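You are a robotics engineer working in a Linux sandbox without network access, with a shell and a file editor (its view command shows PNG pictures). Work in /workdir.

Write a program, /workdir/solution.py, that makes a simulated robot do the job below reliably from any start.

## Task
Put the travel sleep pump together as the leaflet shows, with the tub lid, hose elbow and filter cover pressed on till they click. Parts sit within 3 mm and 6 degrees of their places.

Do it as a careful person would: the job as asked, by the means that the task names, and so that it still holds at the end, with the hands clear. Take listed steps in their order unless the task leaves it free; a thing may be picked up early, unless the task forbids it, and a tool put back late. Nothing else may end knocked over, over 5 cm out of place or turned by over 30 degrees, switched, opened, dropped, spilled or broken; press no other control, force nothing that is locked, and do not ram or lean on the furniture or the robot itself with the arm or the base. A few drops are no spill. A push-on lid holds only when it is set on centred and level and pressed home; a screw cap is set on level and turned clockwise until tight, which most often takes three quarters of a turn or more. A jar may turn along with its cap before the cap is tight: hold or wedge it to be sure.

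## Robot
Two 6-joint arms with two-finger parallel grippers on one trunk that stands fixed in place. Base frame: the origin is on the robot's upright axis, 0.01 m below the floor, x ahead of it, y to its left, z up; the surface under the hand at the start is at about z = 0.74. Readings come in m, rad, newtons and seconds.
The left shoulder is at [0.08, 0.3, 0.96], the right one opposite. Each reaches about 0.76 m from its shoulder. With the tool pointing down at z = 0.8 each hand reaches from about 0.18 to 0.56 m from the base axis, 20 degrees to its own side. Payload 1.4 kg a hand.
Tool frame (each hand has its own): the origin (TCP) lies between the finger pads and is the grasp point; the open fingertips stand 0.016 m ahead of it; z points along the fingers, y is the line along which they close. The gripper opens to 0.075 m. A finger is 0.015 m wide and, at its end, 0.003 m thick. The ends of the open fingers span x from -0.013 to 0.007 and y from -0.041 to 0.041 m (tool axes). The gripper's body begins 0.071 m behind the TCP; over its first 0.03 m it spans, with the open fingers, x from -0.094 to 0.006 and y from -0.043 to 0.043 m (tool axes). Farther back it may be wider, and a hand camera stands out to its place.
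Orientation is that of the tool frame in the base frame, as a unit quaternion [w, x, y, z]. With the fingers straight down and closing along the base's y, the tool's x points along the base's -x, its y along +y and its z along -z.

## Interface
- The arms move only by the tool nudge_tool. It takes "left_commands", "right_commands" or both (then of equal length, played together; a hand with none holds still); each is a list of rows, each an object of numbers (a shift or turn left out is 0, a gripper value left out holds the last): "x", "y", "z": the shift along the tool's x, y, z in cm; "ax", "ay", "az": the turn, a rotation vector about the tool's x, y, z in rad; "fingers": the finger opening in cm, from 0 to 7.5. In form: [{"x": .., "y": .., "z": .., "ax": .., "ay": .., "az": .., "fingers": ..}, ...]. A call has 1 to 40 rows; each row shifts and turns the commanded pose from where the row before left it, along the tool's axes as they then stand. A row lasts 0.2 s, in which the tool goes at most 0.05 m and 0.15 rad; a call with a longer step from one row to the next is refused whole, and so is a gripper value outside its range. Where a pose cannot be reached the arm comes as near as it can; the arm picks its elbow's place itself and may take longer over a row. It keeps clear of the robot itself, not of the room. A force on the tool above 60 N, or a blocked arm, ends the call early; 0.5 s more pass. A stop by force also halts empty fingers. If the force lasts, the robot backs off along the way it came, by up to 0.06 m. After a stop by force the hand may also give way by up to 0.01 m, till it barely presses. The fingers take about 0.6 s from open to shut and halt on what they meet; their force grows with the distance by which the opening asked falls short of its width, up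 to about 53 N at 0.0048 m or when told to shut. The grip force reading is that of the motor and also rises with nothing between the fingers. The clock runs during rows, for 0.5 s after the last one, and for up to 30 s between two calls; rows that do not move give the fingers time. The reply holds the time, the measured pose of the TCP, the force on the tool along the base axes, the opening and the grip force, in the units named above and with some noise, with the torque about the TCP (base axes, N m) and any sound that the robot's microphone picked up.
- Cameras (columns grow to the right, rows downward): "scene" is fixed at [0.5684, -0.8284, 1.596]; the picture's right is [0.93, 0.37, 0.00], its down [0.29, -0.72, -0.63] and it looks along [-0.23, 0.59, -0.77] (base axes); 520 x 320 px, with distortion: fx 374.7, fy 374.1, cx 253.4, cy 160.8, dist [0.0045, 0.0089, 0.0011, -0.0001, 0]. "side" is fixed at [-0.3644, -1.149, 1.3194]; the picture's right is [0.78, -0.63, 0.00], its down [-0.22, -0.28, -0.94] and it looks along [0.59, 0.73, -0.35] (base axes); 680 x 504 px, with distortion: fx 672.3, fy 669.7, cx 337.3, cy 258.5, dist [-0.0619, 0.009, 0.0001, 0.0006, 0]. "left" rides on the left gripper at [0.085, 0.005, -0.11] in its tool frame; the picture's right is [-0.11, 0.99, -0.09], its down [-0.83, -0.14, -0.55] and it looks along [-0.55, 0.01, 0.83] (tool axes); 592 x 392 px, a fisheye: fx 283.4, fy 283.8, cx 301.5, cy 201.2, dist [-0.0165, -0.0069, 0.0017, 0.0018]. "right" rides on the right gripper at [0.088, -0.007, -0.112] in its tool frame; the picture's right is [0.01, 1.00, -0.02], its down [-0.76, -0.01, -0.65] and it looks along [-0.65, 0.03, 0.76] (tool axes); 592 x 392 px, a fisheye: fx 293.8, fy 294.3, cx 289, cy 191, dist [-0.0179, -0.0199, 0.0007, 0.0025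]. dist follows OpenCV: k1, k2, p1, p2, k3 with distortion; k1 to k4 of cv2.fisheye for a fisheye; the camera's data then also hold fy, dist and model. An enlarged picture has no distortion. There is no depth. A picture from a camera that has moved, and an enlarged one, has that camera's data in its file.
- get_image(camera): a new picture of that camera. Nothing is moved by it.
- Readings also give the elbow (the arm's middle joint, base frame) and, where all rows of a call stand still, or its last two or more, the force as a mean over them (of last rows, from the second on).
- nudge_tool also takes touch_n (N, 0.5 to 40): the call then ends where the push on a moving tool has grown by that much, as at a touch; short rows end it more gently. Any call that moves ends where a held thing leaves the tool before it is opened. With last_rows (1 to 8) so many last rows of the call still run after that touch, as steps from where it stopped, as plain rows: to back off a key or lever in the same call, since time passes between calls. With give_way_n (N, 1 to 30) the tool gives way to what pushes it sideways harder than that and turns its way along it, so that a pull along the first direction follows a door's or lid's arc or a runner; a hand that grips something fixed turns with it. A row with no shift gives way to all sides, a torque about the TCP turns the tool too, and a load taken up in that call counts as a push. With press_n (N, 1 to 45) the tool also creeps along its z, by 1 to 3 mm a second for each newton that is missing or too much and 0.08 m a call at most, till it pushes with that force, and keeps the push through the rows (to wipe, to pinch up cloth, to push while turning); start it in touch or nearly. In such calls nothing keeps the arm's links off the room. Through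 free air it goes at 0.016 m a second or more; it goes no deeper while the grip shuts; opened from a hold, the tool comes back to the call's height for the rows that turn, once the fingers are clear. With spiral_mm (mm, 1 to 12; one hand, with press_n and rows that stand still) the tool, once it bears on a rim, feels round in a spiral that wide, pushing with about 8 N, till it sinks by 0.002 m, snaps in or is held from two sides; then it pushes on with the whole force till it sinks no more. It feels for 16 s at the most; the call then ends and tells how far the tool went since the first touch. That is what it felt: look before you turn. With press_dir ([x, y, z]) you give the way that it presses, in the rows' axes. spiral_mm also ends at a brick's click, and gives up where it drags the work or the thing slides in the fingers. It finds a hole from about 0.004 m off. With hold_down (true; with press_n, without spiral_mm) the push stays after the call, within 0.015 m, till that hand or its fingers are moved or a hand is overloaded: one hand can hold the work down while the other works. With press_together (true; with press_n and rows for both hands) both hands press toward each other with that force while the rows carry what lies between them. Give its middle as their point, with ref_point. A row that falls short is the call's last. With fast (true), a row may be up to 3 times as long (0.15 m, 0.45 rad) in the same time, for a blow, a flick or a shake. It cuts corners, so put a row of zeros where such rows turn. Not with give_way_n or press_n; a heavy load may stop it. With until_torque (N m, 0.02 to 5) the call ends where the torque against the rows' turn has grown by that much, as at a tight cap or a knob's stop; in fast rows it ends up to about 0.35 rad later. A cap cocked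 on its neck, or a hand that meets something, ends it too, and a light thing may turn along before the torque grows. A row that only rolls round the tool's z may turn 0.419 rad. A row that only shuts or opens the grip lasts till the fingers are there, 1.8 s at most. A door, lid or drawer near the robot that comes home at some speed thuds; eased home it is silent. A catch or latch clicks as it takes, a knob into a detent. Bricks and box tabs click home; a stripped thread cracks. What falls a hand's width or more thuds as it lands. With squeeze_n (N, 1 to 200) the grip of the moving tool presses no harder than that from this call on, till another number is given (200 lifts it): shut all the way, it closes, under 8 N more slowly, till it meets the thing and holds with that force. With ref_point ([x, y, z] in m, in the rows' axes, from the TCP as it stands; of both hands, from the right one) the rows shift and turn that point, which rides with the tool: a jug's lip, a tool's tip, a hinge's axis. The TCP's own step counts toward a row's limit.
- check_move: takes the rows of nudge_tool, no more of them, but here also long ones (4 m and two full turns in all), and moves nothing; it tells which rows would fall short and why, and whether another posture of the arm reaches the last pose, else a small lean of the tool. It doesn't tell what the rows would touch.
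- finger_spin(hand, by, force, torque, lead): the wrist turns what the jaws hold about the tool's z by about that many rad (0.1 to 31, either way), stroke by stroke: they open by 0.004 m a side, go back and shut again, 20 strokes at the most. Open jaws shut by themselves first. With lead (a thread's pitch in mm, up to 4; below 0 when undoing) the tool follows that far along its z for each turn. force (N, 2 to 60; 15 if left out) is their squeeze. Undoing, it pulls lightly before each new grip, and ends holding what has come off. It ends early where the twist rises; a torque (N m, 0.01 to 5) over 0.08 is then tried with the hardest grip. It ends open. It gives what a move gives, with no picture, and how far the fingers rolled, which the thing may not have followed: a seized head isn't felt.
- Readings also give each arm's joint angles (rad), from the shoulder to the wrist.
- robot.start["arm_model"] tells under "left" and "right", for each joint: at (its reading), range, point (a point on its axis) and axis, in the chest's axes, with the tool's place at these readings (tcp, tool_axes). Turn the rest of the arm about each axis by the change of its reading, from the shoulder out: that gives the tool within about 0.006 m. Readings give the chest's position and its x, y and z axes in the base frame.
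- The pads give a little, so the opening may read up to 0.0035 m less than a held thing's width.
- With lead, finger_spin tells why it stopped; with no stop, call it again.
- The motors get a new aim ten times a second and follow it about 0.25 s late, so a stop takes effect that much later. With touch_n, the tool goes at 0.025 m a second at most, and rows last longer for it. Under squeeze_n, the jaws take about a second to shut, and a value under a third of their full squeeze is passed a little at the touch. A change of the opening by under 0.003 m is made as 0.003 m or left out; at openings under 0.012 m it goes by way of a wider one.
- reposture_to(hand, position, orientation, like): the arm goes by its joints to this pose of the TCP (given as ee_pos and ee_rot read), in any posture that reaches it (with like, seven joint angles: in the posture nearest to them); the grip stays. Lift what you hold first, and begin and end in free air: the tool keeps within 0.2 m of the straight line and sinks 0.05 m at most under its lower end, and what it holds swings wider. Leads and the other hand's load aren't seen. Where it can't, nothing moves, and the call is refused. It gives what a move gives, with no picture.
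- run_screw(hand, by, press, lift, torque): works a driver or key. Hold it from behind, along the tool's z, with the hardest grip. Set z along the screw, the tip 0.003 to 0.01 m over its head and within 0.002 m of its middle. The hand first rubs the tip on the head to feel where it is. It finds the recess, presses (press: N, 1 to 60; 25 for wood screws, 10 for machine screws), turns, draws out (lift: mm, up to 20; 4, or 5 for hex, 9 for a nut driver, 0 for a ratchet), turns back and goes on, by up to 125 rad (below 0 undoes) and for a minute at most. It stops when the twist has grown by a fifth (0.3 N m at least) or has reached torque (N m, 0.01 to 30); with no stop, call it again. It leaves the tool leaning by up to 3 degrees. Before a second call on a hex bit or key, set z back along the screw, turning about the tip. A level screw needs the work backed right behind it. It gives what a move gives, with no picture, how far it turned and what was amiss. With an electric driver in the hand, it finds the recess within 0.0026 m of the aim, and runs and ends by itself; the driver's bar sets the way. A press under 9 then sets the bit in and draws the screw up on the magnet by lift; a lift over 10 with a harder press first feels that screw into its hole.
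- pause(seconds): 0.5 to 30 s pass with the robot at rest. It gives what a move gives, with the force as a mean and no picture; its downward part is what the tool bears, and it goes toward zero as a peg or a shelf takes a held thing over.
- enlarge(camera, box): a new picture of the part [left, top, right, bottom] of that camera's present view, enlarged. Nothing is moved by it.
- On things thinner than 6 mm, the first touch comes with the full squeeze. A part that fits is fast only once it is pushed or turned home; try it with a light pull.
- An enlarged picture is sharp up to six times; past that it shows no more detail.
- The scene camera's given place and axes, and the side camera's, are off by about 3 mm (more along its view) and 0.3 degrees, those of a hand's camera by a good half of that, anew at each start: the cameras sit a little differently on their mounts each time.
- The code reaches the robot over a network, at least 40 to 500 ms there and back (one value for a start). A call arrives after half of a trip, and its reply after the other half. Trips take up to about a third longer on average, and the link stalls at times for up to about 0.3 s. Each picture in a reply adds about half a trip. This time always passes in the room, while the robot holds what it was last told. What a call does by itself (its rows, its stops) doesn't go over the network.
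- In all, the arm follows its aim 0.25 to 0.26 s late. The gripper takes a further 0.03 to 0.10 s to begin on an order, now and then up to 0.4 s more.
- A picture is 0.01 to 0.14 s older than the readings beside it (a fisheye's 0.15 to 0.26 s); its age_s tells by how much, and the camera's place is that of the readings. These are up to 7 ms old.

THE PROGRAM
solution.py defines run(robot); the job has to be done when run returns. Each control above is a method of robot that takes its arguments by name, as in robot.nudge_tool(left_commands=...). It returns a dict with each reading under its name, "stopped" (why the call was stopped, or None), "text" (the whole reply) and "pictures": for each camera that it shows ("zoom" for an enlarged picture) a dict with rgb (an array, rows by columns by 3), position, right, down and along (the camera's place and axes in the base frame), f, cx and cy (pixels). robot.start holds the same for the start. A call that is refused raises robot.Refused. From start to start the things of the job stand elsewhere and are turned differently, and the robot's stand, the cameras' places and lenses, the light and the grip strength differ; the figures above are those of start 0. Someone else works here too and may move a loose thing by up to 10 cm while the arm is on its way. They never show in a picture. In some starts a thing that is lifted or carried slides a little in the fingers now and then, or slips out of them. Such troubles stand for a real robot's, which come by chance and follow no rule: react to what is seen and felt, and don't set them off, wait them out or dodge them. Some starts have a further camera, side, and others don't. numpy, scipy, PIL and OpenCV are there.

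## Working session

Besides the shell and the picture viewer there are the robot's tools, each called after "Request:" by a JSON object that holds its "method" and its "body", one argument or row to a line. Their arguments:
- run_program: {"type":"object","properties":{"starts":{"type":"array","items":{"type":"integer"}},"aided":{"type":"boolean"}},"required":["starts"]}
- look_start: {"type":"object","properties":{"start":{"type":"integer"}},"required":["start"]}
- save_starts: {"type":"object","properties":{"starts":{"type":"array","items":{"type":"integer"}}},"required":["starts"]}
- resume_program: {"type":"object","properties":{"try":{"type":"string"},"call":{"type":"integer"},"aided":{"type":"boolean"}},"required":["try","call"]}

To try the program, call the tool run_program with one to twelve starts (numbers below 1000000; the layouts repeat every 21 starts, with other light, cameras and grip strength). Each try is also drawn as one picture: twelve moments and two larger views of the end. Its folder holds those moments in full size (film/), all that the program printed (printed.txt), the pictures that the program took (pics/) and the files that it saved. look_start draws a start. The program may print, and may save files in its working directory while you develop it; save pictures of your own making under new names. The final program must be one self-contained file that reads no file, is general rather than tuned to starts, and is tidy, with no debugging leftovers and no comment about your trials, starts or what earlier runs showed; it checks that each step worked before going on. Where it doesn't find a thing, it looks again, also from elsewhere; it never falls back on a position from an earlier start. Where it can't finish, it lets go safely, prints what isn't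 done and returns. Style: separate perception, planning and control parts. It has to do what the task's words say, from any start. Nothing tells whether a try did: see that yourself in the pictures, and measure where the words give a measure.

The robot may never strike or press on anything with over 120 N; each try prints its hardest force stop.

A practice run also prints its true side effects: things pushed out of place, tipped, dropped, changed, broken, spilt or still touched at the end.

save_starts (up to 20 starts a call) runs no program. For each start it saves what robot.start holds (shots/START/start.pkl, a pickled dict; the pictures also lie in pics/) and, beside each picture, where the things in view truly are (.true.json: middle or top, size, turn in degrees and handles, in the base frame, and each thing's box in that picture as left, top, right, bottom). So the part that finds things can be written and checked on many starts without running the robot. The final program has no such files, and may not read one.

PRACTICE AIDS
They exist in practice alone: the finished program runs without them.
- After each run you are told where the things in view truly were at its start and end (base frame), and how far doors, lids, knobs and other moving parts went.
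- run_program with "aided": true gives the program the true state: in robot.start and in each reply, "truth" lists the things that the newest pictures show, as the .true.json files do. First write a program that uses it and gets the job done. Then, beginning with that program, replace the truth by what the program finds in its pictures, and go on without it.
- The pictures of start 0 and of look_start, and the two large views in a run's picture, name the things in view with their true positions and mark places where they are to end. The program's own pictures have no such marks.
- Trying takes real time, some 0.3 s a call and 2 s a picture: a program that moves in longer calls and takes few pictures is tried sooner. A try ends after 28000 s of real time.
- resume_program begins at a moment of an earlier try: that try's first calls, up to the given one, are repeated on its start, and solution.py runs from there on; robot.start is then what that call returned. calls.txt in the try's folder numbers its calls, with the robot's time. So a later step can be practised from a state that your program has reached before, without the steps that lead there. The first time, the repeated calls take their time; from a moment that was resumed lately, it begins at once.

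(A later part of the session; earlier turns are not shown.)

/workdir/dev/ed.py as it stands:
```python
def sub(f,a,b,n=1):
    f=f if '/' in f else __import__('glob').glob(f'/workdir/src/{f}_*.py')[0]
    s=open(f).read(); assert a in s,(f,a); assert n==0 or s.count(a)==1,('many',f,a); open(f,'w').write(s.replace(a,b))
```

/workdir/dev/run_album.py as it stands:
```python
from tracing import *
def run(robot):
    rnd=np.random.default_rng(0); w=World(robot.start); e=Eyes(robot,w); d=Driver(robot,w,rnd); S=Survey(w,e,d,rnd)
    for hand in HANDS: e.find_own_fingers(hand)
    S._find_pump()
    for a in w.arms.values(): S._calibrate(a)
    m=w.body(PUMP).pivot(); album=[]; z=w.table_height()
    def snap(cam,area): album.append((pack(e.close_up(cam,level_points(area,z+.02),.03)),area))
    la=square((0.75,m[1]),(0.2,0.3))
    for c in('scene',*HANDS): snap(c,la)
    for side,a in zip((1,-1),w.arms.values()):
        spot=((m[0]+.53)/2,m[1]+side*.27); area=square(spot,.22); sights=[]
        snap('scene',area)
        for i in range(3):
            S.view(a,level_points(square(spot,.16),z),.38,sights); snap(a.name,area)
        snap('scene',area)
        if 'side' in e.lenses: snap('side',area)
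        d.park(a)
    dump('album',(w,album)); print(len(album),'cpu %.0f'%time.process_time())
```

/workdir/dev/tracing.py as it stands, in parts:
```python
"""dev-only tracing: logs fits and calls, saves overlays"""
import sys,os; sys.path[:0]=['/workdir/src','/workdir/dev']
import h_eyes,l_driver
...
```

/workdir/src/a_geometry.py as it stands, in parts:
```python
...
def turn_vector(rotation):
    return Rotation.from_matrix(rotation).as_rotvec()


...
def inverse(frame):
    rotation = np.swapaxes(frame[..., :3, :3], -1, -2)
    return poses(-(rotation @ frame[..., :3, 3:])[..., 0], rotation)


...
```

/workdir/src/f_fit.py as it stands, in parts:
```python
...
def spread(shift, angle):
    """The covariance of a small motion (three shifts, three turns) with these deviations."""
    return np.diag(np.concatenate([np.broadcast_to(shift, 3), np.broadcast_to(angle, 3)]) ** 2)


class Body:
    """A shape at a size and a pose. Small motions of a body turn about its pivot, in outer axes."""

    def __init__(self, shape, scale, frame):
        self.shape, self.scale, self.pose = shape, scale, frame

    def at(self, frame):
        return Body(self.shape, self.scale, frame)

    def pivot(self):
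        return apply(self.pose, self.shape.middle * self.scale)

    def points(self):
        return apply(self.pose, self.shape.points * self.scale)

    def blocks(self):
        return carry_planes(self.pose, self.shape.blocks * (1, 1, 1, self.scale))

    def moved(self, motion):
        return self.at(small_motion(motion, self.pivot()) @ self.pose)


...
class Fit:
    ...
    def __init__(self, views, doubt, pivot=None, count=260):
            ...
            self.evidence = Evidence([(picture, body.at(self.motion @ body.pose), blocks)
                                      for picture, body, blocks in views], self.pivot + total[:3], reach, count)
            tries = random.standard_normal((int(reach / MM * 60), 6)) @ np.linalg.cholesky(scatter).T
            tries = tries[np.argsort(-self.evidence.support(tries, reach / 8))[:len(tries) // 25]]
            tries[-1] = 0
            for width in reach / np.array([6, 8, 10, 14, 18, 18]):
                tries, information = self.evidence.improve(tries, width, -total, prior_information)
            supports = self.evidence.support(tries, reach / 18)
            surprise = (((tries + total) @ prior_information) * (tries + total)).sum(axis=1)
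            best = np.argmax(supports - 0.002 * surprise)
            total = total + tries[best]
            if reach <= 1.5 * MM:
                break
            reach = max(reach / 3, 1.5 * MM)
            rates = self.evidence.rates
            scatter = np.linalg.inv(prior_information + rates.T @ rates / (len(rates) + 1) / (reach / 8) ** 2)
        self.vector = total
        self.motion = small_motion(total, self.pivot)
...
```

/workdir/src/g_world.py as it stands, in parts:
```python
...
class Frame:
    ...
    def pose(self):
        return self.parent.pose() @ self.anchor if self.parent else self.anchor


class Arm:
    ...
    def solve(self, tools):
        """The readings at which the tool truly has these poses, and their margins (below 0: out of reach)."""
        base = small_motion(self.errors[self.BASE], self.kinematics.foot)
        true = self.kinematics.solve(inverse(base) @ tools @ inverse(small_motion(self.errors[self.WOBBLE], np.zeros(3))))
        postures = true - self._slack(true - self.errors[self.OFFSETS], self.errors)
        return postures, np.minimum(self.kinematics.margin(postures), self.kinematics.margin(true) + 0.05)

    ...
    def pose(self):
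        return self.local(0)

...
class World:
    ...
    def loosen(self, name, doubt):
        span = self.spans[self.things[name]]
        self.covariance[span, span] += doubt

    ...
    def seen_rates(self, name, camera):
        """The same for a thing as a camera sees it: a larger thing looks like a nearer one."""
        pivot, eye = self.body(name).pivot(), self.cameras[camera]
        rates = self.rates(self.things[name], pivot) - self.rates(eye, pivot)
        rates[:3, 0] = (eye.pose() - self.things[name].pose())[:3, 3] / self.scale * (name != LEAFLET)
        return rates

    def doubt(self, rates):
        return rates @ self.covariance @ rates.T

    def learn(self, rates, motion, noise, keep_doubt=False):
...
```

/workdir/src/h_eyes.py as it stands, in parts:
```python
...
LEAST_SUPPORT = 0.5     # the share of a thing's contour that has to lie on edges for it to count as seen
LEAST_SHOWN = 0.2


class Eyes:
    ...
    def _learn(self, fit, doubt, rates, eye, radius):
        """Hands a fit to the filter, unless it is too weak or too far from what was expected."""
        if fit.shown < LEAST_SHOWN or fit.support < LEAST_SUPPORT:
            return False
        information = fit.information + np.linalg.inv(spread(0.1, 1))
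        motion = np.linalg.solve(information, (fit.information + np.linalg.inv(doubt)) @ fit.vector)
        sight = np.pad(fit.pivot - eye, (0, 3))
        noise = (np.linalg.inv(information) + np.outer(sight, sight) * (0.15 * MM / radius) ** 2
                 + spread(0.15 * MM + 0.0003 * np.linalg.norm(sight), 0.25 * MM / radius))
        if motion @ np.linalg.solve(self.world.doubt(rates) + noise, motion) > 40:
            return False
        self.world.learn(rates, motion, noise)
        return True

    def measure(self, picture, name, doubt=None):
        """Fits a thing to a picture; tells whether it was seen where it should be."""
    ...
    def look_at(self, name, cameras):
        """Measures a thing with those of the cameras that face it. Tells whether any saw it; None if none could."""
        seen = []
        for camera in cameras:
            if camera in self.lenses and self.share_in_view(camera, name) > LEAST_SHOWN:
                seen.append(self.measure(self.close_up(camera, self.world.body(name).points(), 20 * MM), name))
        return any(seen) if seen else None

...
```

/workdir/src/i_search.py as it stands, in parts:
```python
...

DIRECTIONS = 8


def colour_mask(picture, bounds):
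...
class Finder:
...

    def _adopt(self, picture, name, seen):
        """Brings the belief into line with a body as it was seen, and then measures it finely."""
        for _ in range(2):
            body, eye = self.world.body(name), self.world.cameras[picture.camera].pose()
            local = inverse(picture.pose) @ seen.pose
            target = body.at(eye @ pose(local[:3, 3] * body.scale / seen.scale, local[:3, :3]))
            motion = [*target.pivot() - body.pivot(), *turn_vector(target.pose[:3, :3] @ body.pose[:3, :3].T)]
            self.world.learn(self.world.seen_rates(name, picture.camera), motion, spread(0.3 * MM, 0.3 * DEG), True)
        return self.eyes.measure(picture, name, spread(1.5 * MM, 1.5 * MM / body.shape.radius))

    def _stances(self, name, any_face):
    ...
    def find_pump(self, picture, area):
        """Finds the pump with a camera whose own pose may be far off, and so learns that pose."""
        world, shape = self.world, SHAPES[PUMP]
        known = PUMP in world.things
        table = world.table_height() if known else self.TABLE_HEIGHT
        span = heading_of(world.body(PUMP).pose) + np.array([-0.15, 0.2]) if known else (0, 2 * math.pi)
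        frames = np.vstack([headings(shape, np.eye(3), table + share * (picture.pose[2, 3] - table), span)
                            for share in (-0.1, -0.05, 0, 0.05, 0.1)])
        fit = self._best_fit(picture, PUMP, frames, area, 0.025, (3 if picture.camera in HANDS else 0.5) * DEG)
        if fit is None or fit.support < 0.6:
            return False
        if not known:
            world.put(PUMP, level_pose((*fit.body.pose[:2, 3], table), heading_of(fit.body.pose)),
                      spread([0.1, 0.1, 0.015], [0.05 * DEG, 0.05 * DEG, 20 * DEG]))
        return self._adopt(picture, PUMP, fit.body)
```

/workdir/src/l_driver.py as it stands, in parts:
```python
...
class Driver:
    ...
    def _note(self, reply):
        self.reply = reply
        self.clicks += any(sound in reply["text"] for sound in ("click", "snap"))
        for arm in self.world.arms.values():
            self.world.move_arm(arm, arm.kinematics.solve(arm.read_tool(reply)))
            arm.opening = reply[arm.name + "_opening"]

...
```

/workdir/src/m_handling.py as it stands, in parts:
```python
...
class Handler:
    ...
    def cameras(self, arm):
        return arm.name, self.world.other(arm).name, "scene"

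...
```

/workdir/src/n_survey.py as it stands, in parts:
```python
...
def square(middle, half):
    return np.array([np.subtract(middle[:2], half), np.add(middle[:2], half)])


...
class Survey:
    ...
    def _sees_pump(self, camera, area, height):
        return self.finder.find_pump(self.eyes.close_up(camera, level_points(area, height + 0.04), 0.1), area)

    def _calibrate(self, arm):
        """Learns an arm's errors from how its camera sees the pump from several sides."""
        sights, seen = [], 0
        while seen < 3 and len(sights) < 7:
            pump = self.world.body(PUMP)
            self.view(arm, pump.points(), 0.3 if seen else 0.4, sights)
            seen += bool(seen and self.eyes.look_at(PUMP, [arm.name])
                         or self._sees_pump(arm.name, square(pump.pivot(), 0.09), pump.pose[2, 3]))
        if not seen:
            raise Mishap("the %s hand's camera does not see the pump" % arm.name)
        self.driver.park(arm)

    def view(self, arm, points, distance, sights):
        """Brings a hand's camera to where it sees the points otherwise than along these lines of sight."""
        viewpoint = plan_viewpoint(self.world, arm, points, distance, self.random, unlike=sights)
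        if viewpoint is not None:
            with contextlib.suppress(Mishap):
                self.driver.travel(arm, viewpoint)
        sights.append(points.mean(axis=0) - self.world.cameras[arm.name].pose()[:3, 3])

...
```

Request:
{"method": "run_program", "body": {
  "starts": [21,22,23,24,25,26,27,28,29,30,31,32]
}}

```text
start 21: the program ran to its end; ended at 81 s after 40 calls; force stops 0; side effects: none; picture: runs/018_start21/film.png
truly, at the start (base frame, m): travel sleep pump middle [0.428, -0.25, 0.788], turned -9.0 degrees; water tub middle [0.469, -0.509, 0.779], turned -32.0 degrees; baffle middle [0.397, -0.495, 0.774], turned 50.0 degrees; tub seal middle [0.3, -0.438, 0.759], turned -58.0 degrees; pleated filter middle [0.411, -0.012, 0.763], turned -159.0 degrees; coarse filter middle [0.42, -0.068, 0.763], turned 100.0 degrees; tub lid middle [0.353, -0.581, 0.776], turned -97.0 degrees; hose elbow middle [0.449, 0.039, 0.761], turned -45.0 degrees; filter cover middle [0.581, 0.037, 0.766], turned -10.0 degrees; parts board middle [0.325, -0.503, 0.751], turned -129.0 degrees
truly, at the end (base frame, m): travel sleep pump middle [0.428, -0.25, 0.788], turned -9.0 degrees; water tub middle [0.469, -0.509, 0.779], turned -32.0 degrees; baffle middle [0.397, -0.495, 0.774], turned 50.0 degrees; tub seal middle [0.3, -0.438, 0.759], turned -58.0 degrees; pleated filter middle [0.411, -0.012, 0.763], turned -159.0 degrees; coarse filter middle [0.42, -0.068, 0.763], turned 100.0 degrees; tub lid middle [0.353, -0.581, 0.776], turned -97.0 degrees; hose elbow middle [0.449, 0.039, 0.761], turned -45.0 degrees; filter cover middle [0.581, 0.037, 0.766], turned -10.0 degrees; parts board middle [0.325, -0.503, 0.751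], turned -129.0 degrees
15 cpu 4

start 22: the program ran to its end; ended at 86 s after 40 calls; force stops 0; side effects: none; picture: runs/018_start22/film.png
truly, at the start (base frame, m): travel sleep pump middle [0.516, -0.035, 0.767], turned -77.0 degrees; water tub middle [0.459, -0.399, 0.758], turned -2.0 degrees; baffle middle [0.56, -0.216, 0.754], turned -65.0 degrees; tub seal middle [0.456, -0.24, 0.741], turned -75.0 degrees; pleated filter middle [0.494, 0.268, 0.744], turned -120.0 degrees; coarse filter middle [0.475, 0.202, 0.744], turned -78.0 degrees; tub lid middle [0.599, -0.299, 0.756], turned -75.0 degrees; hose elbow middle [0.546, 0.21, 0.741], turned 89.0 degrees; filter cover middle [0.464, 0.291, 0.744], turned 158.0 degrees; parts board middle [0.528, -0.27, 0.732], turned -75.0 degrees
truly, at the end (base frame, m): travel sleep pump middle [0.516, -0.035, 0.767], turned -77.0 degrees; water tub middle [0.459, -0.399, 0.758], turned -2.0 degrees; baffle middle [0.56, -0.216, 0.754], turned -65.0 degrees; tub seal middle [0.456, -0.24, 0.741], turned -75.0 degrees; pleated filter middle [0.494, 0.268, 0.744], turned -120.0 degrees; coarse filter middle [0.475, 0.202, 0.744], turned -78.0 degrees; tub lid middle [0.599, -0.299, 0.756], turned -75.0 degrees; hose elbow middle [0.546, 0.21, 0.741], turned 89.0 degrees; filter cover middle [0.464, 0.291, 0.744], turned 158.0 degrees; parts board middle [0.528, -0.27, 0.732], turned -75.0 degrees
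15 cpu 5

start 23: the program ran to its end; ended at 74 s after 40 calls; force stops 0; side effects: none; picture: runs/018_start23/film.png
truly, at the start (base frame, m): travel sleep pump middle [0.431, 0.038, 0.781], turned 163.0 degrees; water tub middle [0.418, -0.364, 0.773], turned 92.0 degrees; baffle middle [0.601, -0.248, 0.768], turned -30.0 degrees; tub seal middle [0.48, -0.215, 0.755], turned -81.0 degrees; pleated filter middle [0.449, 0.235, 0.758], turned -123.0 degrees; coarse filter middle [0.615, 0.285, 0.758], turned 160.0 degrees; tub lid middle [0.588, -0.316, 0.77], turned -74.0 degrees; hose elbow middle [0.458, 0.359, 0.756], turned 88.0 degrees; filter cover middle [0.586, 0.362, 0.76], turned 110.0 degrees; parts board middle [0.547, -0.281, 0.746], turned -92.0 degrees; parts board middle [0.537, 0.294, 0.744], turned -85.0 degrees
truly, at the end (base frame, m): travel sleep pump middle [0.431, 0.038, 0.781], turned 163.0 degrees; water tub middle [0.418, -0.364, 0.773], turned 92.0 degrees; baffle middle [0.601, -0.248, 0.768], turned -30.0 degrees; tub seal middle [0.48, -0.215, 0.755], turned -81.0 degrees; pleated filter middle [0.449, 0.235, 0.758], turned -123.0 degrees; coarse filter middle [0.615, 0.285, 0.758], turned 160.0 degrees; tub lid middle [0.588, -0.316, 0.77], turned -74.0 degrees; hose elbow middle [0.458, 0.359, 0.756], turned 88.0 degrees; filter cover middle [0.586, 0.362, 0.76], turned 110.0 degrees; parts board middle [0.547, -0.281, 0.746], turned -92.0 degrees; parts board middle [0.537, 0.294, 0.744], turned -85.0 degrees
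15 cpu 4

start 24: the program ran to its end; ended at 69 s after 40 calls; force stops 0; side effects: none; picture: runs/018_start24/film.png
truly, at the start (base frame, m): travel sleep pump middle [0.429, -0.042, 0.768], turned 176.0 degrees; water tub middle [0.408, 0.198, 0.759], turned 93.0 degrees; baffle middle [0.595, 0.247, 0.754], turned -8.0 degrees; tub seal middle [0.509, 0.292, 0.741], turned 68.0 degrees; pleated filter middle [0.502, -0.341, 0.744], turned -13.0 degrees; coarse filter middle [0.604, -0.253, 0.744], turned 94.0 degrees; tub lid middle [0.587, 0.155, 0.756], turned 70.0 degrees; hose elbow middle [0.65, -0.367, 0.741], turned -30.0 degrees; filter cover middle [0.49, -0.237, 0.746], turned -101.0 degrees; parts board middle [0.546, 0.229, 0.731], turned -108.0 degrees
truly, at the end (base frame, m): travel sleep pump middle [0.502, -0.083, 0.768], turned 176.0 degrees; water tub middle [0.408, 0.198, 0.759], turned 93.0 degrees; baffle middle [0.595, 0.247, 0.754], turned -8.0 degrees; tub seal middle [0.509, 0.292, 0.741], turned 68.0 degrees; pleated filter middle [0.502, -0.341, 0.744], turned -13.0 degrees; coarse filter middle [0.604, -0.253, 0.744], turned 94.0 degrees; tub lid middle [0.587, 0.155, 0.756], turned 70.0 degrees; hose elbow middle [0.65, -0.367, 0.741], turned -30.0 degrees; filter cover middle [0.49, -0.237, 0.746], turned -101.0 degrees; parts board middle [0.546, 0.229, 0.731], turned -108.0 degrees
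15 cpu 6

start 25: the program ran to its end; ended at 71 s after 40 calls; force stops 0; side effects: none; picture: runs/018_start25/film.png
truly, at the start (base frame, m): travel sleep pump middle [0.444, -0.019, 0.776], turned 126.0 degrees; water tub middle [0.424, 0.182, 0.767], turned 166.0 degrees; baffle middle [0.573, 0.328, 0.763], turned -27.0 degrees; tub seal middle [0.444, 0.315, 0.751], turned 92.0 degrees; pleated filter middle [0.436, -0.325, 0.753], turned 19.0 degrees; coarse filter middle [0.653, 0.319, 0.746], turned -97.0 degrees; tub lid middle [0.587, 0.259, 0.765], turned 101.0 degrees; hose elbow middle [0.575, -0.261, 0.751], turned 75.0 degrees; filter cover middle [0.482, -0.226, 0.755], turned 131.0 degrees; parts board middle [0.531, -0.291, 0.74], turned -91.0 degrees; parts board middle [0.524, 0.272, 0.742], turned -86.0 degrees
truly, at the end (base frame, m): travel sleep pump middle [0.444, -0.019, 0.776], turned 126.0 degrees; water tub middle [0.424, 0.182, 0.767], turned 166.0 degrees; baffle middle [0.573, 0.328, 0.763], turned -27.0 degrees; tub seal middle [0.444, 0.315, 0.751], turned 92.0 degrees; pleated filter middle [0.436, -0.325, 0.753], turned 19.0 degrees; coarse filter middle [0.653, 0.319, 0.746], turned -97.0 degrees; tub lid middle [0.587, 0.259, 0.765], turned 101.0 degrees; hose elbow middle [0.575, -0.261, 0.751], turned 75.0 degrees; filter cover middle [0.482, -0.226, 0.755], turned 131.0 degrees; parts board middle [0.531, -0.291, 0.74], turned -91.0 degrees; parts board middle [0.524, 0.272, 0.742], turned -86.0 degrees
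15 cpu 4

start 26: the program ran to its end; ended at 74 s after 40 calls; force stops 0; side effects: none; picture: runs/018_start26/film.png
truly, at the start (base frame, m): travel sleep pump middle [0.447, 0.105, 0.775], turned 88.0 degrees; water tub middle [0.703, 0.343, 0.766], turned -176.0 degrees; baffle middle [0.534, 0.311, 0.762], turned 144.0 degrees; tub seal middle [0.643, 0.241, 0.749], turned 78.0 degrees; pleated filter middle [0.543, -0.194, 0.751], turned -33.0 degrees; coarse filter middle [0.418, -0.332, 0.751], turned -164.0 degrees; tub lid middle [0.571, 0.381, 0.763], turned 69.0 degrees; hose elbow middle [0.541, -0.325, 0.749], turned -59.0 degrees; filter cover middle [0.421, -0.278, 0.753], turned -75.0 degrees; parts board middle [0.466, -0.242, 0.737], turned 83.0 degrees
truly, at the end (base frame, m): travel sleep pump middle [0.447, 0.105, 0.775], turned 88.0 degrees; water tub middle [0.703, 0.343, 0.766], turned -176.0 degrees; baffle middle [0.534, 0.311, 0.762], turned 144.0 degrees; tub seal middle [0.643, 0.241, 0.749], turned 78.0 degrees; pleated filter middle [0.543, -0.194, 0.751], turned -33.0 degrees; coarse filter middle [0.418, -0.332, 0.751], turned -164.0 degrees; tub lid middle [0.571, 0.381, 0.763], turned 69.0 degrees; hose elbow middle [0.541, -0.325, 0.749], turned -59.0 degrees; filter cover middle [0.421, -0.278, 0.753], turned -75.0 degrees; parts board middle [0.466, -0.242, 0.737], turned 83.0 degrees
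15 cpu 4

start 27: the program ran to its end; ended at 78 s after 40 calls; force stops 0; side effects: none; picture: runs/018_start27/film.png
truly, at the start (base frame, m): travel sleep pump middle [0.467, 0.075, 0.768], turned -156.0 degrees; water tub middle [0.526, -0.279, 0.76], turned -95.0 degrees; baffle middle [0.646, -0.154, 0.756], turned -58.0 degrees; tub seal middle [0.554, -0.193, 0.743], turned 91.0 degrees; pleated filter middle [0.418, 0.317, 0.746], turned 135.0 degrees; coarse filter middle [0.379, 0.326, 0.746], turned -71.0 degrees; tub lid middle [0.678, -0.247, 0.756], turned -4.0 degrees; hose elbow middle [0.43, 0.466, 0.743], turned 107.0 degrees; filter cover middle [0.599, 0.307, 0.748], turned 88.0 degrees; parts board middle [0.502, 0.358, 0.732], turned -101.0 degrees
truly, at the end (base frame, m): travel sleep pump middle [0.467, 0.075, 0.768], turned -156.0 degrees; water tub middle [0.526, -0.279, 0.76], turned -95.0 degrees; baffle middle [0.646, -0.154, 0.756], turned -58.0 degrees; tub seal middle [0.554, -0.193, 0.743], turned 91.0 degrees; pleated filter middle [0.418, 0.317, 0.746], turned 135.0 degrees; coarse filter middle [0.379, 0.326, 0.746], turned -71.0 degrees; tub lid middle [0.678, -0.247, 0.756], turned -4.0 degrees; hose elbow middle [0.43, 0.466, 0.743], turned 107.0 degrees; filter cover middle [0.599, 0.307, 0.748], turned 88.0 degrees; parts board middle [0.502, 0.358, 0.732], turned -101.0 degrees
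15 cpu 4

start 28: the program ran to its end; ended at 70 s after 40 calls; force stops 0; side effects: none; picture: runs/018_start28/film.png
truly, at the start (base frame, m): travel sleep pump middle [0.542, -0.111, 0.765], turned -32.0 degrees; water tub middle [0.38, -0.462, 0.757], turned -65.0 degrees; baffle middle [0.573, -0.375, 0.753], turned -160.0 degrees; tub seal middle [0.437, -0.364, 0.741], turned 36.0 degrees; pleated filter middle [0.467, 0.095, 0.743], turned -176.0 degrees; coarse filter middle [0.629, 0.205, 0.743], turned -121.0 degrees; tub lid middle [0.546, -0.495, 0.754], turned -70.0 degrees; hose elbow middle [0.671, 0.109, 0.741], turned -77.0 degrees; filter cover middle [0.443, 0.179, 0.745], turned -10.0 degrees; parts board middle [0.506, -0.419, 0.732], turned -103.0 degrees; parts board middle [0.562, 0.138, 0.73], turned -90.0 degrees
truly, at the end (base frame, m): travel sleep pump middle [0.542, -0.111, 0.765], turned -32.0 degrees; water tub middle [0.38, -0.462, 0.757], turned -65.0 degrees; baffle middle [0.573, -0.375, 0.753], turned -160.0 degrees; tub seal middle [0.437, -0.364, 0.741], turned 36.0 degrees; pleated filter middle [0.467, 0.095, 0.743], turned -176.0 degrees; coarse filter middle [0.629, 0.205, 0.743], turned -121.0 degrees; tub lid middle [0.546, -0.495, 0.754], turned -70.0 degrees; hose elbow middle [0.671, 0.109, 0.741], turned -77.0 degrees; filter cover middle [0.443, 0.179, 0.745], turned -10.0 degrees; parts board middle [0.506, -0.419, 0.732], turned -103.0 degrees; parts board middle [0.562, 0.138, 0.73], turned -90.0 degrees
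15 cpu 4

start 29: the program ran to its end; ended at 87 s after 40 calls; force stops 0; side effects: none; picture: runs/018_start29/film.png
truly, at the start (base frame, m): travel sleep pump middle [0.517, -0.053, 0.787], turned 3.0 degrees; water tub middle [0.447, 0.154, 0.778], turned -78.0 degrees; baffle middle [0.55, 0.313, 0.774], turned 113.0 degrees; tub seal middle [0.439, 0.304, 0.761], turned -78.0 degrees; pleated filter middle [0.492, -0.324, 0.763], turned 131.0 degrees; coarse filter middle [0.652, -0.295, 0.763], turned 147.0 degrees; tub lid middle [0.583, 0.236, 0.775], turned 102.0 degrees; hose elbow middle [0.592, 0.161, 0.753], turned 20.0 degrees; filter cover middle [0.665, -0.211, 0.765], turned -59.0 degrees; parts board middle [0.511, 0.27, 0.751], turned -78.0 degrees
truly, at the end (base frame, m): travel sleep pump middle [0.517, -0.053, 0.787], turned 3.0 degrees; water tub middle [0.447, 0.154, 0.778], turned -78.0 degrees; baffle middle [0.55, 0.313, 0.774], turned 113.0 degrees; tub seal middle [0.439, 0.304, 0.761], turned -78.0 degrees; pleated filter middle [0.492, -0.324, 0.763], turned 131.0 degrees; coarse filter middle [0.652, -0.295, 0.763], turned 147.0 degrees; tub lid middle [0.583, 0.236, 0.775], turned 102.0 degrees; hose elbow middle [0.592, 0.161, 0.753], turned 20.0 degrees; filter cover middle [0.665, -0.211, 0.765], turned -59.0 degrees; parts board middle [0.511, 0.27, 0.751], turned -78.0 degrees
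15 cpu 4

start 30: the program ran to its end; ended at 85 s after 40 calls; force stops 0; side effects: none; picture: runs/018_start30/film.png
truly, at the start (base frame, m): travel sleep pump middle [0.494, 0.084, 0.766], turned -100.0 degrees; water tub middle [0.465, -0.338, 0.754], turned 68.0 degrees; baffle middle [0.501, 0.294, 0.753], turned 41.0 degrees; tub seal middle [0.618, 0.279, 0.741], turned -90.0 degrees; pleated filter middle [0.616, -0.128, 0.743], turned 20.0 degrees; coarse filter middle [0.61, 0.204, 0.73], turned 144.0 degrees; tub lid middle [0.499, 0.378, 0.754], turned 127.0 degrees; hose elbow middle [0.673, -0.237, 0.741], turned 79.0 degrees; filter cover middle [0.546, -0.251, 0.745], turned 29.0 degrees; parts board middle [0.554, -0.195, 0.73], turned 102.0 degrees
truly, at the end (base frame, m): travel sleep pump middle [0.494, 0.084, 0.766], turned -100.0 degrees; water tub middle [0.465, -0.338, 0.754], turned 68.0 degrees; baffle middle [0.501, 0.294, 0.753], turned 41.0 degrees; tub seal middle [0.618, 0.279, 0.741], turned -90.0 degrees; pleated filter middle [0.616, -0.128, 0.743], turned 20.0 degrees; coarse filter middle [0.61, 0.204, 0.73], turned 144.0 degrees; tub lid middle [0.499, 0.378, 0.754], turned 127.0 degrees; hose elbow middle [0.673, -0.237, 0.741], turned 79.0 degrees; filter cover middle [0.546, -0.251, 0.745], turned 29.0 degrees; parts board middle [0.554, -0.195, 0.73], turned 102.0 degrees
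15 cpu 5

start 31: the program ran to its end; ended at 91 s after 40 calls; force stops 0; side effects: none; picture: runs/018_start31/film.png
truly, at the start (base frame, m): travel sleep pump middle [0.453, -0.012, 0.764], turned 140.0 degrees; water tub middle [0.357, -0.358, 0.754], turned 105.0 degrees; baffle middle [0.498, 0.151, 0.751], turned 101.0 degrees; tub seal middle [0.628, 0.121, 0.739], turned 74.0 degrees; pleated filter middle [0.563, -0.245, 0.742], turned -90.0 degrees; coarse filter middle [0.391, -0.281, 0.742], turned -67.0 degrees; tub lid middle [0.528, 0.245, 0.752], turned -61.0 degrees; hose elbow middle [0.612, -0.243, 0.739], turned 29.0 degrees; filter cover middle [0.452, -0.332, 0.743], turned -42.0 degrees; parts board middle [0.491, -0.282, 0.729], turned 90.0 degrees
truly, at the end (base frame, m): travel sleep pump middle [0.453, -0.012, 0.764], turned 140.0 degrees; water tub middle [0.357, -0.358, 0.754], turned 105.0 degrees; baffle middle [0.498, 0.151, 0.751], turned 101.0 degrees; tub seal middle [0.628, 0.121, 0.739], turned 74.0 degrees; pleated filter middle [0.563, -0.245, 0.742], turned -90.0 degrees; coarse filter middle [0.391, -0.281, 0.742], turned -67.0 degrees; tub lid middle [0.528, 0.245, 0.752], turned -61.0 degrees; hose elbow middle [0.612, -0.243, 0.739], turned 29.0 degrees; filter cover middle [0.452, -0.332, 0.743], turned -42.0 degrees; parts board middle [0.491, -0.282, 0.729], turned 90.0 degrees
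15 cpu 5

start 32: the program ran to its end; ended at 74 s after 40 calls; force stops 0; side effects: none; picture: runs/018_start32/film.png
truly, at the start (base frame, m): travel sleep pump middle [0.57, 0.076, 0.768], turned -47.0 degrees; water tub middle [0.444, -0.292, 0.76], turned -99.0 degrees; baffle middle [0.509, -0.103, 0.755], turned 97.0 degrees; tub seal middle [0.405, -0.186, 0.743], turned 147.0 degrees; pleated filter middle [0.41, 0.234, 0.746], turned -79.0 degrees; coarse filter middle [0.471, 0.438, 0.738], turned -17.0 degrees; tub lid middle [0.556, -0.199, 0.757], turned -39.0 degrees; hose elbow middle [0.42, 0.307, 0.744], turned 43.0 degrees; filter cover middle [0.623, 0.323, 0.744], turned 67.0 degrees; parts board middle [0.483, 0.291, 0.733], turned -79.0 degrees; parts board middle [0.474, -0.184, 0.735], turned -59.0 degrees
truly, at the end (base frame, m): travel sleep pump middle [0.57, 0.076, 0.768], turned -47.0 degrees; water tub middle [0.444, -0.292, 0.76], turned -99.0 degrees; baffle middle [0.509, -0.103, 0.755], turned 97.0 degrees; tub seal middle [0.405, -0.186, 0.743], turned 147.0 degrees; pleated filter middle [0.41, 0.234, 0.746], turned -79.0 degrees; coarse filter middle [0.471, 0.438, 0.738], turned -17.0 degrees; tub lid middle [0.556, -0.199, 0.757], turned -39.0 degrees; hose elbow middle [0.42, 0.307, 0.744], turned 43.0 degrees; filter cover middle [0.623, 0.323, 0.744], turned 67.0 degrees; parts board middle [0.483, 0.291, 0.733], turned -79.0 degrees; parts board middle [0.474, -0.184, 0.735], turned -59.0 degrees
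15 cpu 4
```

```bash
cd /workdir && export OPENBLAS_NUM_THREADS=1 && grep -v '^t' runs/018_start24/trace.txt | cut -c1-120 | head -30; grep -h 'search' runs/018_start2[1-35-9]/trace.txt | cut -c1-70 | awk '{print $2,$5,$7,$9}' | tr '\n' ';'; grep -h -i 'REJECT\|short\|body' runs/018*/trace.txt | cut -c1-160 | head
```

```text
  search1 scene pump n370 1.6s sup 0.72 shown 0.60 col 1.00 at [432 -54 784]
  fit1 scene pump sup 0.71 shown 0.61 [-0.1 0.2 -0.1|0.2 0.3 0.1] 
  search2 left pump n25 0.4s sup 0.79 shown 0.78 col 1.00 at [420 -59 784]
  fit2 left pump sup 0.78 shown 0.78 [-0.1 0.1 0.2|-0.1 0.0 -0.0] 
  fit3 left pump sup 0.21 shown 0.80 [3.3 -7.4 -4.5|-0.4 -0.1 -0.6] REJECT
  search3 left pump n25 0.3s sup 0.75 shown 0.78 col 1.00 at [504 -80 766]
  fit4 left pump sup 0.77 shown 0.79 [-0.0 0.2 0.1|-0.1 0.1 0.2] 
  fit5 left pump sup 0.77 shown 0.79 [-0.4 0.6 0.9|-0.1 -0.1 0.3] 
  search4 right pump n25 0.3s sup 0.66 shown 0.68 col 1.00 at [528 -71 754]
  fit6 right pump sup 0.71 shown 0.62 [-0.3 -0.1 0.5|-0.1 -0.0 0.1] 
  fit7 right pump sup 0.41 shown 0.58 [-1.0 0.3 10.8|-0.2 -0.6 0.0] REJECT
  search5 right pump n25 0.3s sup 0.72 shown 0.60 col 1.00 at [452 -43 711]
  fit8 right pump sup 0.73 shown 0.61 [-0.0 0.0 0.0|-0.1 -0.0 -0.1] 
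  fit9 right pump sup 0.80 shown 0.74 [7.9 -9.6 -10.3|-0.5 0.6 0.2] REJECT
  search6 right pump n25 0.4s sup 0.82 shown 0.74 col 1.00 at [470 -61 704]
  fit10 right pump sup 0.82 shown 0.74 [0.0 -0.0 -0.1|0.1 0.2 0.1] 
scene 1.4s 0.79 0.82;left 0.4s 0.84 0.68;right 0.4s 0.89 0.69;scene 1.8s 0.73 0.79;left 0.4s 0.86 0.64;right 0.4s 0.80 0.83;scene 0.9s 0.68 0.70;left 0.3s 0.81 0.76;right 0.4s 0.82 0.74;scene 0.9s 0.77 0.64;left 0.4s 0.70 0.72;right 0.4s 0.75 0.81;scene 1.5s 0.78 0.42;left 0.4s 0.86 0.82;right 0.3s 0.80 0.65;scene 1.1s 0.76 0.78;left 0.4s 0.85 0.81;right 0.4s 0.78 0.80;scene 1.7s 0.72 0.78;left 0.3s 0.78 0.38;right 0.3s 0.86 0.63;scene 1.5s 0.65 0.87;left 0.3s 0.82 0.63;right 0.3s 0.81 0.67;  fit3 left pump sup 0.21 shown 0.80 [3.3 -7.4 -4.5|-0.4 -0.1 -0.6] REJECT
  fit7 right pump sup 0.41 shown 0.58 [-1.0 0.3 10.8|-0.2 -0.6 0.0] REJECT
  fit9 right pump sup 0.80 shown 0.74 [7.9 -9.6 -10.3|-0.5 0.6 0.2] REJECT
```

```bash
cd /workdir && export OPENBLAS_NUM_THREADS=1 && cat > /tmp/e1.py <<'E'
import sys; sys.path.insert(0,'/workdir/dev')
from ed import sub
sub('i','''    def _adopt(self, picture, name, seen):
        """Brings the belief into line with a body as it was seen, and then measures it finely."""
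        for _ in range(2):
            body, eye = self.world.body(name), self.world.cameras[picture.camera].pose()
            local = inverse(picture.pose) @ seen.pose
            target = body.at(eye @ pose(local[:3, 3] * body.scale / seen.scale, local[:3, :3]))
            motion = [*target.pivot() - body.pivot(), *turn_vector(target.pose[:3, :3] @ body.pose[:3, :3].T)]
            self.world.learn(self.world.seen_rates(name, picture.camera), motion, spread(0.3 * MM, 0.3 * DEG), True)
        return self.eyes.measure(picture, name, spread(1.5 * MM, 1.5 * MM / body.shape.radius))
''','''    def _adopt_pump(self, picture, seen):
        """Brings the belief into line with the pump as it was seen; it may have been moved since it was seen last."""
        world, noise = self.world, spread(1 * MM, 0.3 * DEG)
        for _ in range(2):
            body, eye = world.body(PUMP), world.cameras[picture.camera].pose()
            local = inverse(picture.pose) @ seen.pose
            target = body.at(eye @ pose(local[:3, 3] * body.scale / seen.scale, local[:3, :3]))
            motion = [*target.pivot() - body.pivot(), *turn_vector(target.pose[:3, :3] @ body.pose[:3, :3].T)]
            rates = world.seen_rates(PUMP, picture.camera)
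            stayed, moved = (surprise(motion, world.doubt(rates) + noise + extra) for extra in (0, MOVED))
            if moved > MOST_SURPRISE:
                return False
            if stayed > moved + 12:
                world.loosen(PUMP, MOVED)
            world.learn(rates, motion, noise / 9, keep_doubt=True)
        return self.eyes.measure(picture, PUMP, spread(1.5 * MM, 0.7 * DEG))
''')
sub('i','return self._adopt(picture, PUMP, fit.body)','return self._adopt_pump(picture, fit.body)')
sub('i','DIRECTIONS = 8\n','DIRECTIONS = 8\nMOVED = spread([0.08, 0.08, 0], [0, 0, 3 * DEG])    # what someone else may do to a thing\n')
sub('f','''class Body:
''','''def surprise(motion, doubt):
    return motion @ np.linalg.solve(doubt, motion)


class Body:
''')
sub('f','''            surprise = (((tries + total) @ prior_information) * (tries + total)).sum(axis=1)
            best = np.argmax(supports - 0.002 * surprise)''','''            surprises = (((tries + total) @ prior_information) * (tries + total)).sum(axis=1)
            best = np.argmax(supports - 0.002 * surprises)''')
sub('h','if motion @ np.linalg.solve(self.world.doubt(rates) + noise, motion) > 40:','if surprise(motion, self.world.doubt(rates) + noise) > MOST_SURPRISE:')
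sub('h','LEAST_SHOWN = 0.2\n','LEAST_SHOWN = 0.2\nMOST_SURPRISE = 40      # in squared standard deviations\n')
sub('n','''        for arm in self.world.arms.values():
            self._calibrate(arm)
''','''        seen = [self._sees_pump_again(hand) for hand in HANDS]
        for arm, count in zip(self.world.arms.values(), seen):
            self._calibrate(arm, count)
''')
sub('n','''    def _calibrate(self, arm):
        """Learns an arm's errors from how its camera sees the pump from several sides."""
        sights, seen = [], 0
        while seen < 3 and len(sights) < 7:
            pump = self.world.body(PUMP)
            self.view(arm, pump.points(), 0.3 if seen else 0.4, sights)
            seen += bool(seen and self.eyes.look_at(PUMP, [arm.name])
                         or self._sees_pump(arm.name, square(pump.pivot(), 0.09), pump.pose[2, 3]))
''','''    def _sees_pump_again(self, camera):
        pump = self.world.body(PUMP)
        return any(self._sees_pump(camera, square(pump.pivot(), reach), pump.pose[2, 3]) for reach in (0.07, 0.17))

    def _calibrate(self, arm, seen):
        """Learns an arm's errors from how its camera sees the pump from several sides."""
        sights = []
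        while seen < 4 and len(sights) < 7:
            self.view(arm, self.world.body(PUMP).points(), 0.3 if seen else 0.4, sights)
            seen += bool(seen and self.eyes.look_at(PUMP, [arm.name]) or self._sees_pump_again(arm.name))
''')
sub('/workdir/dev/run_album.py','''    for a in w.arms.values(): S._calibrate(a)''','''    for a,c in [(a,S._sees_pump_again(a.name)) for a in w.arms.values()]: S._calibrate(a,c)''')
E
python /tmp/e1.py
```

```text
(no output)
```

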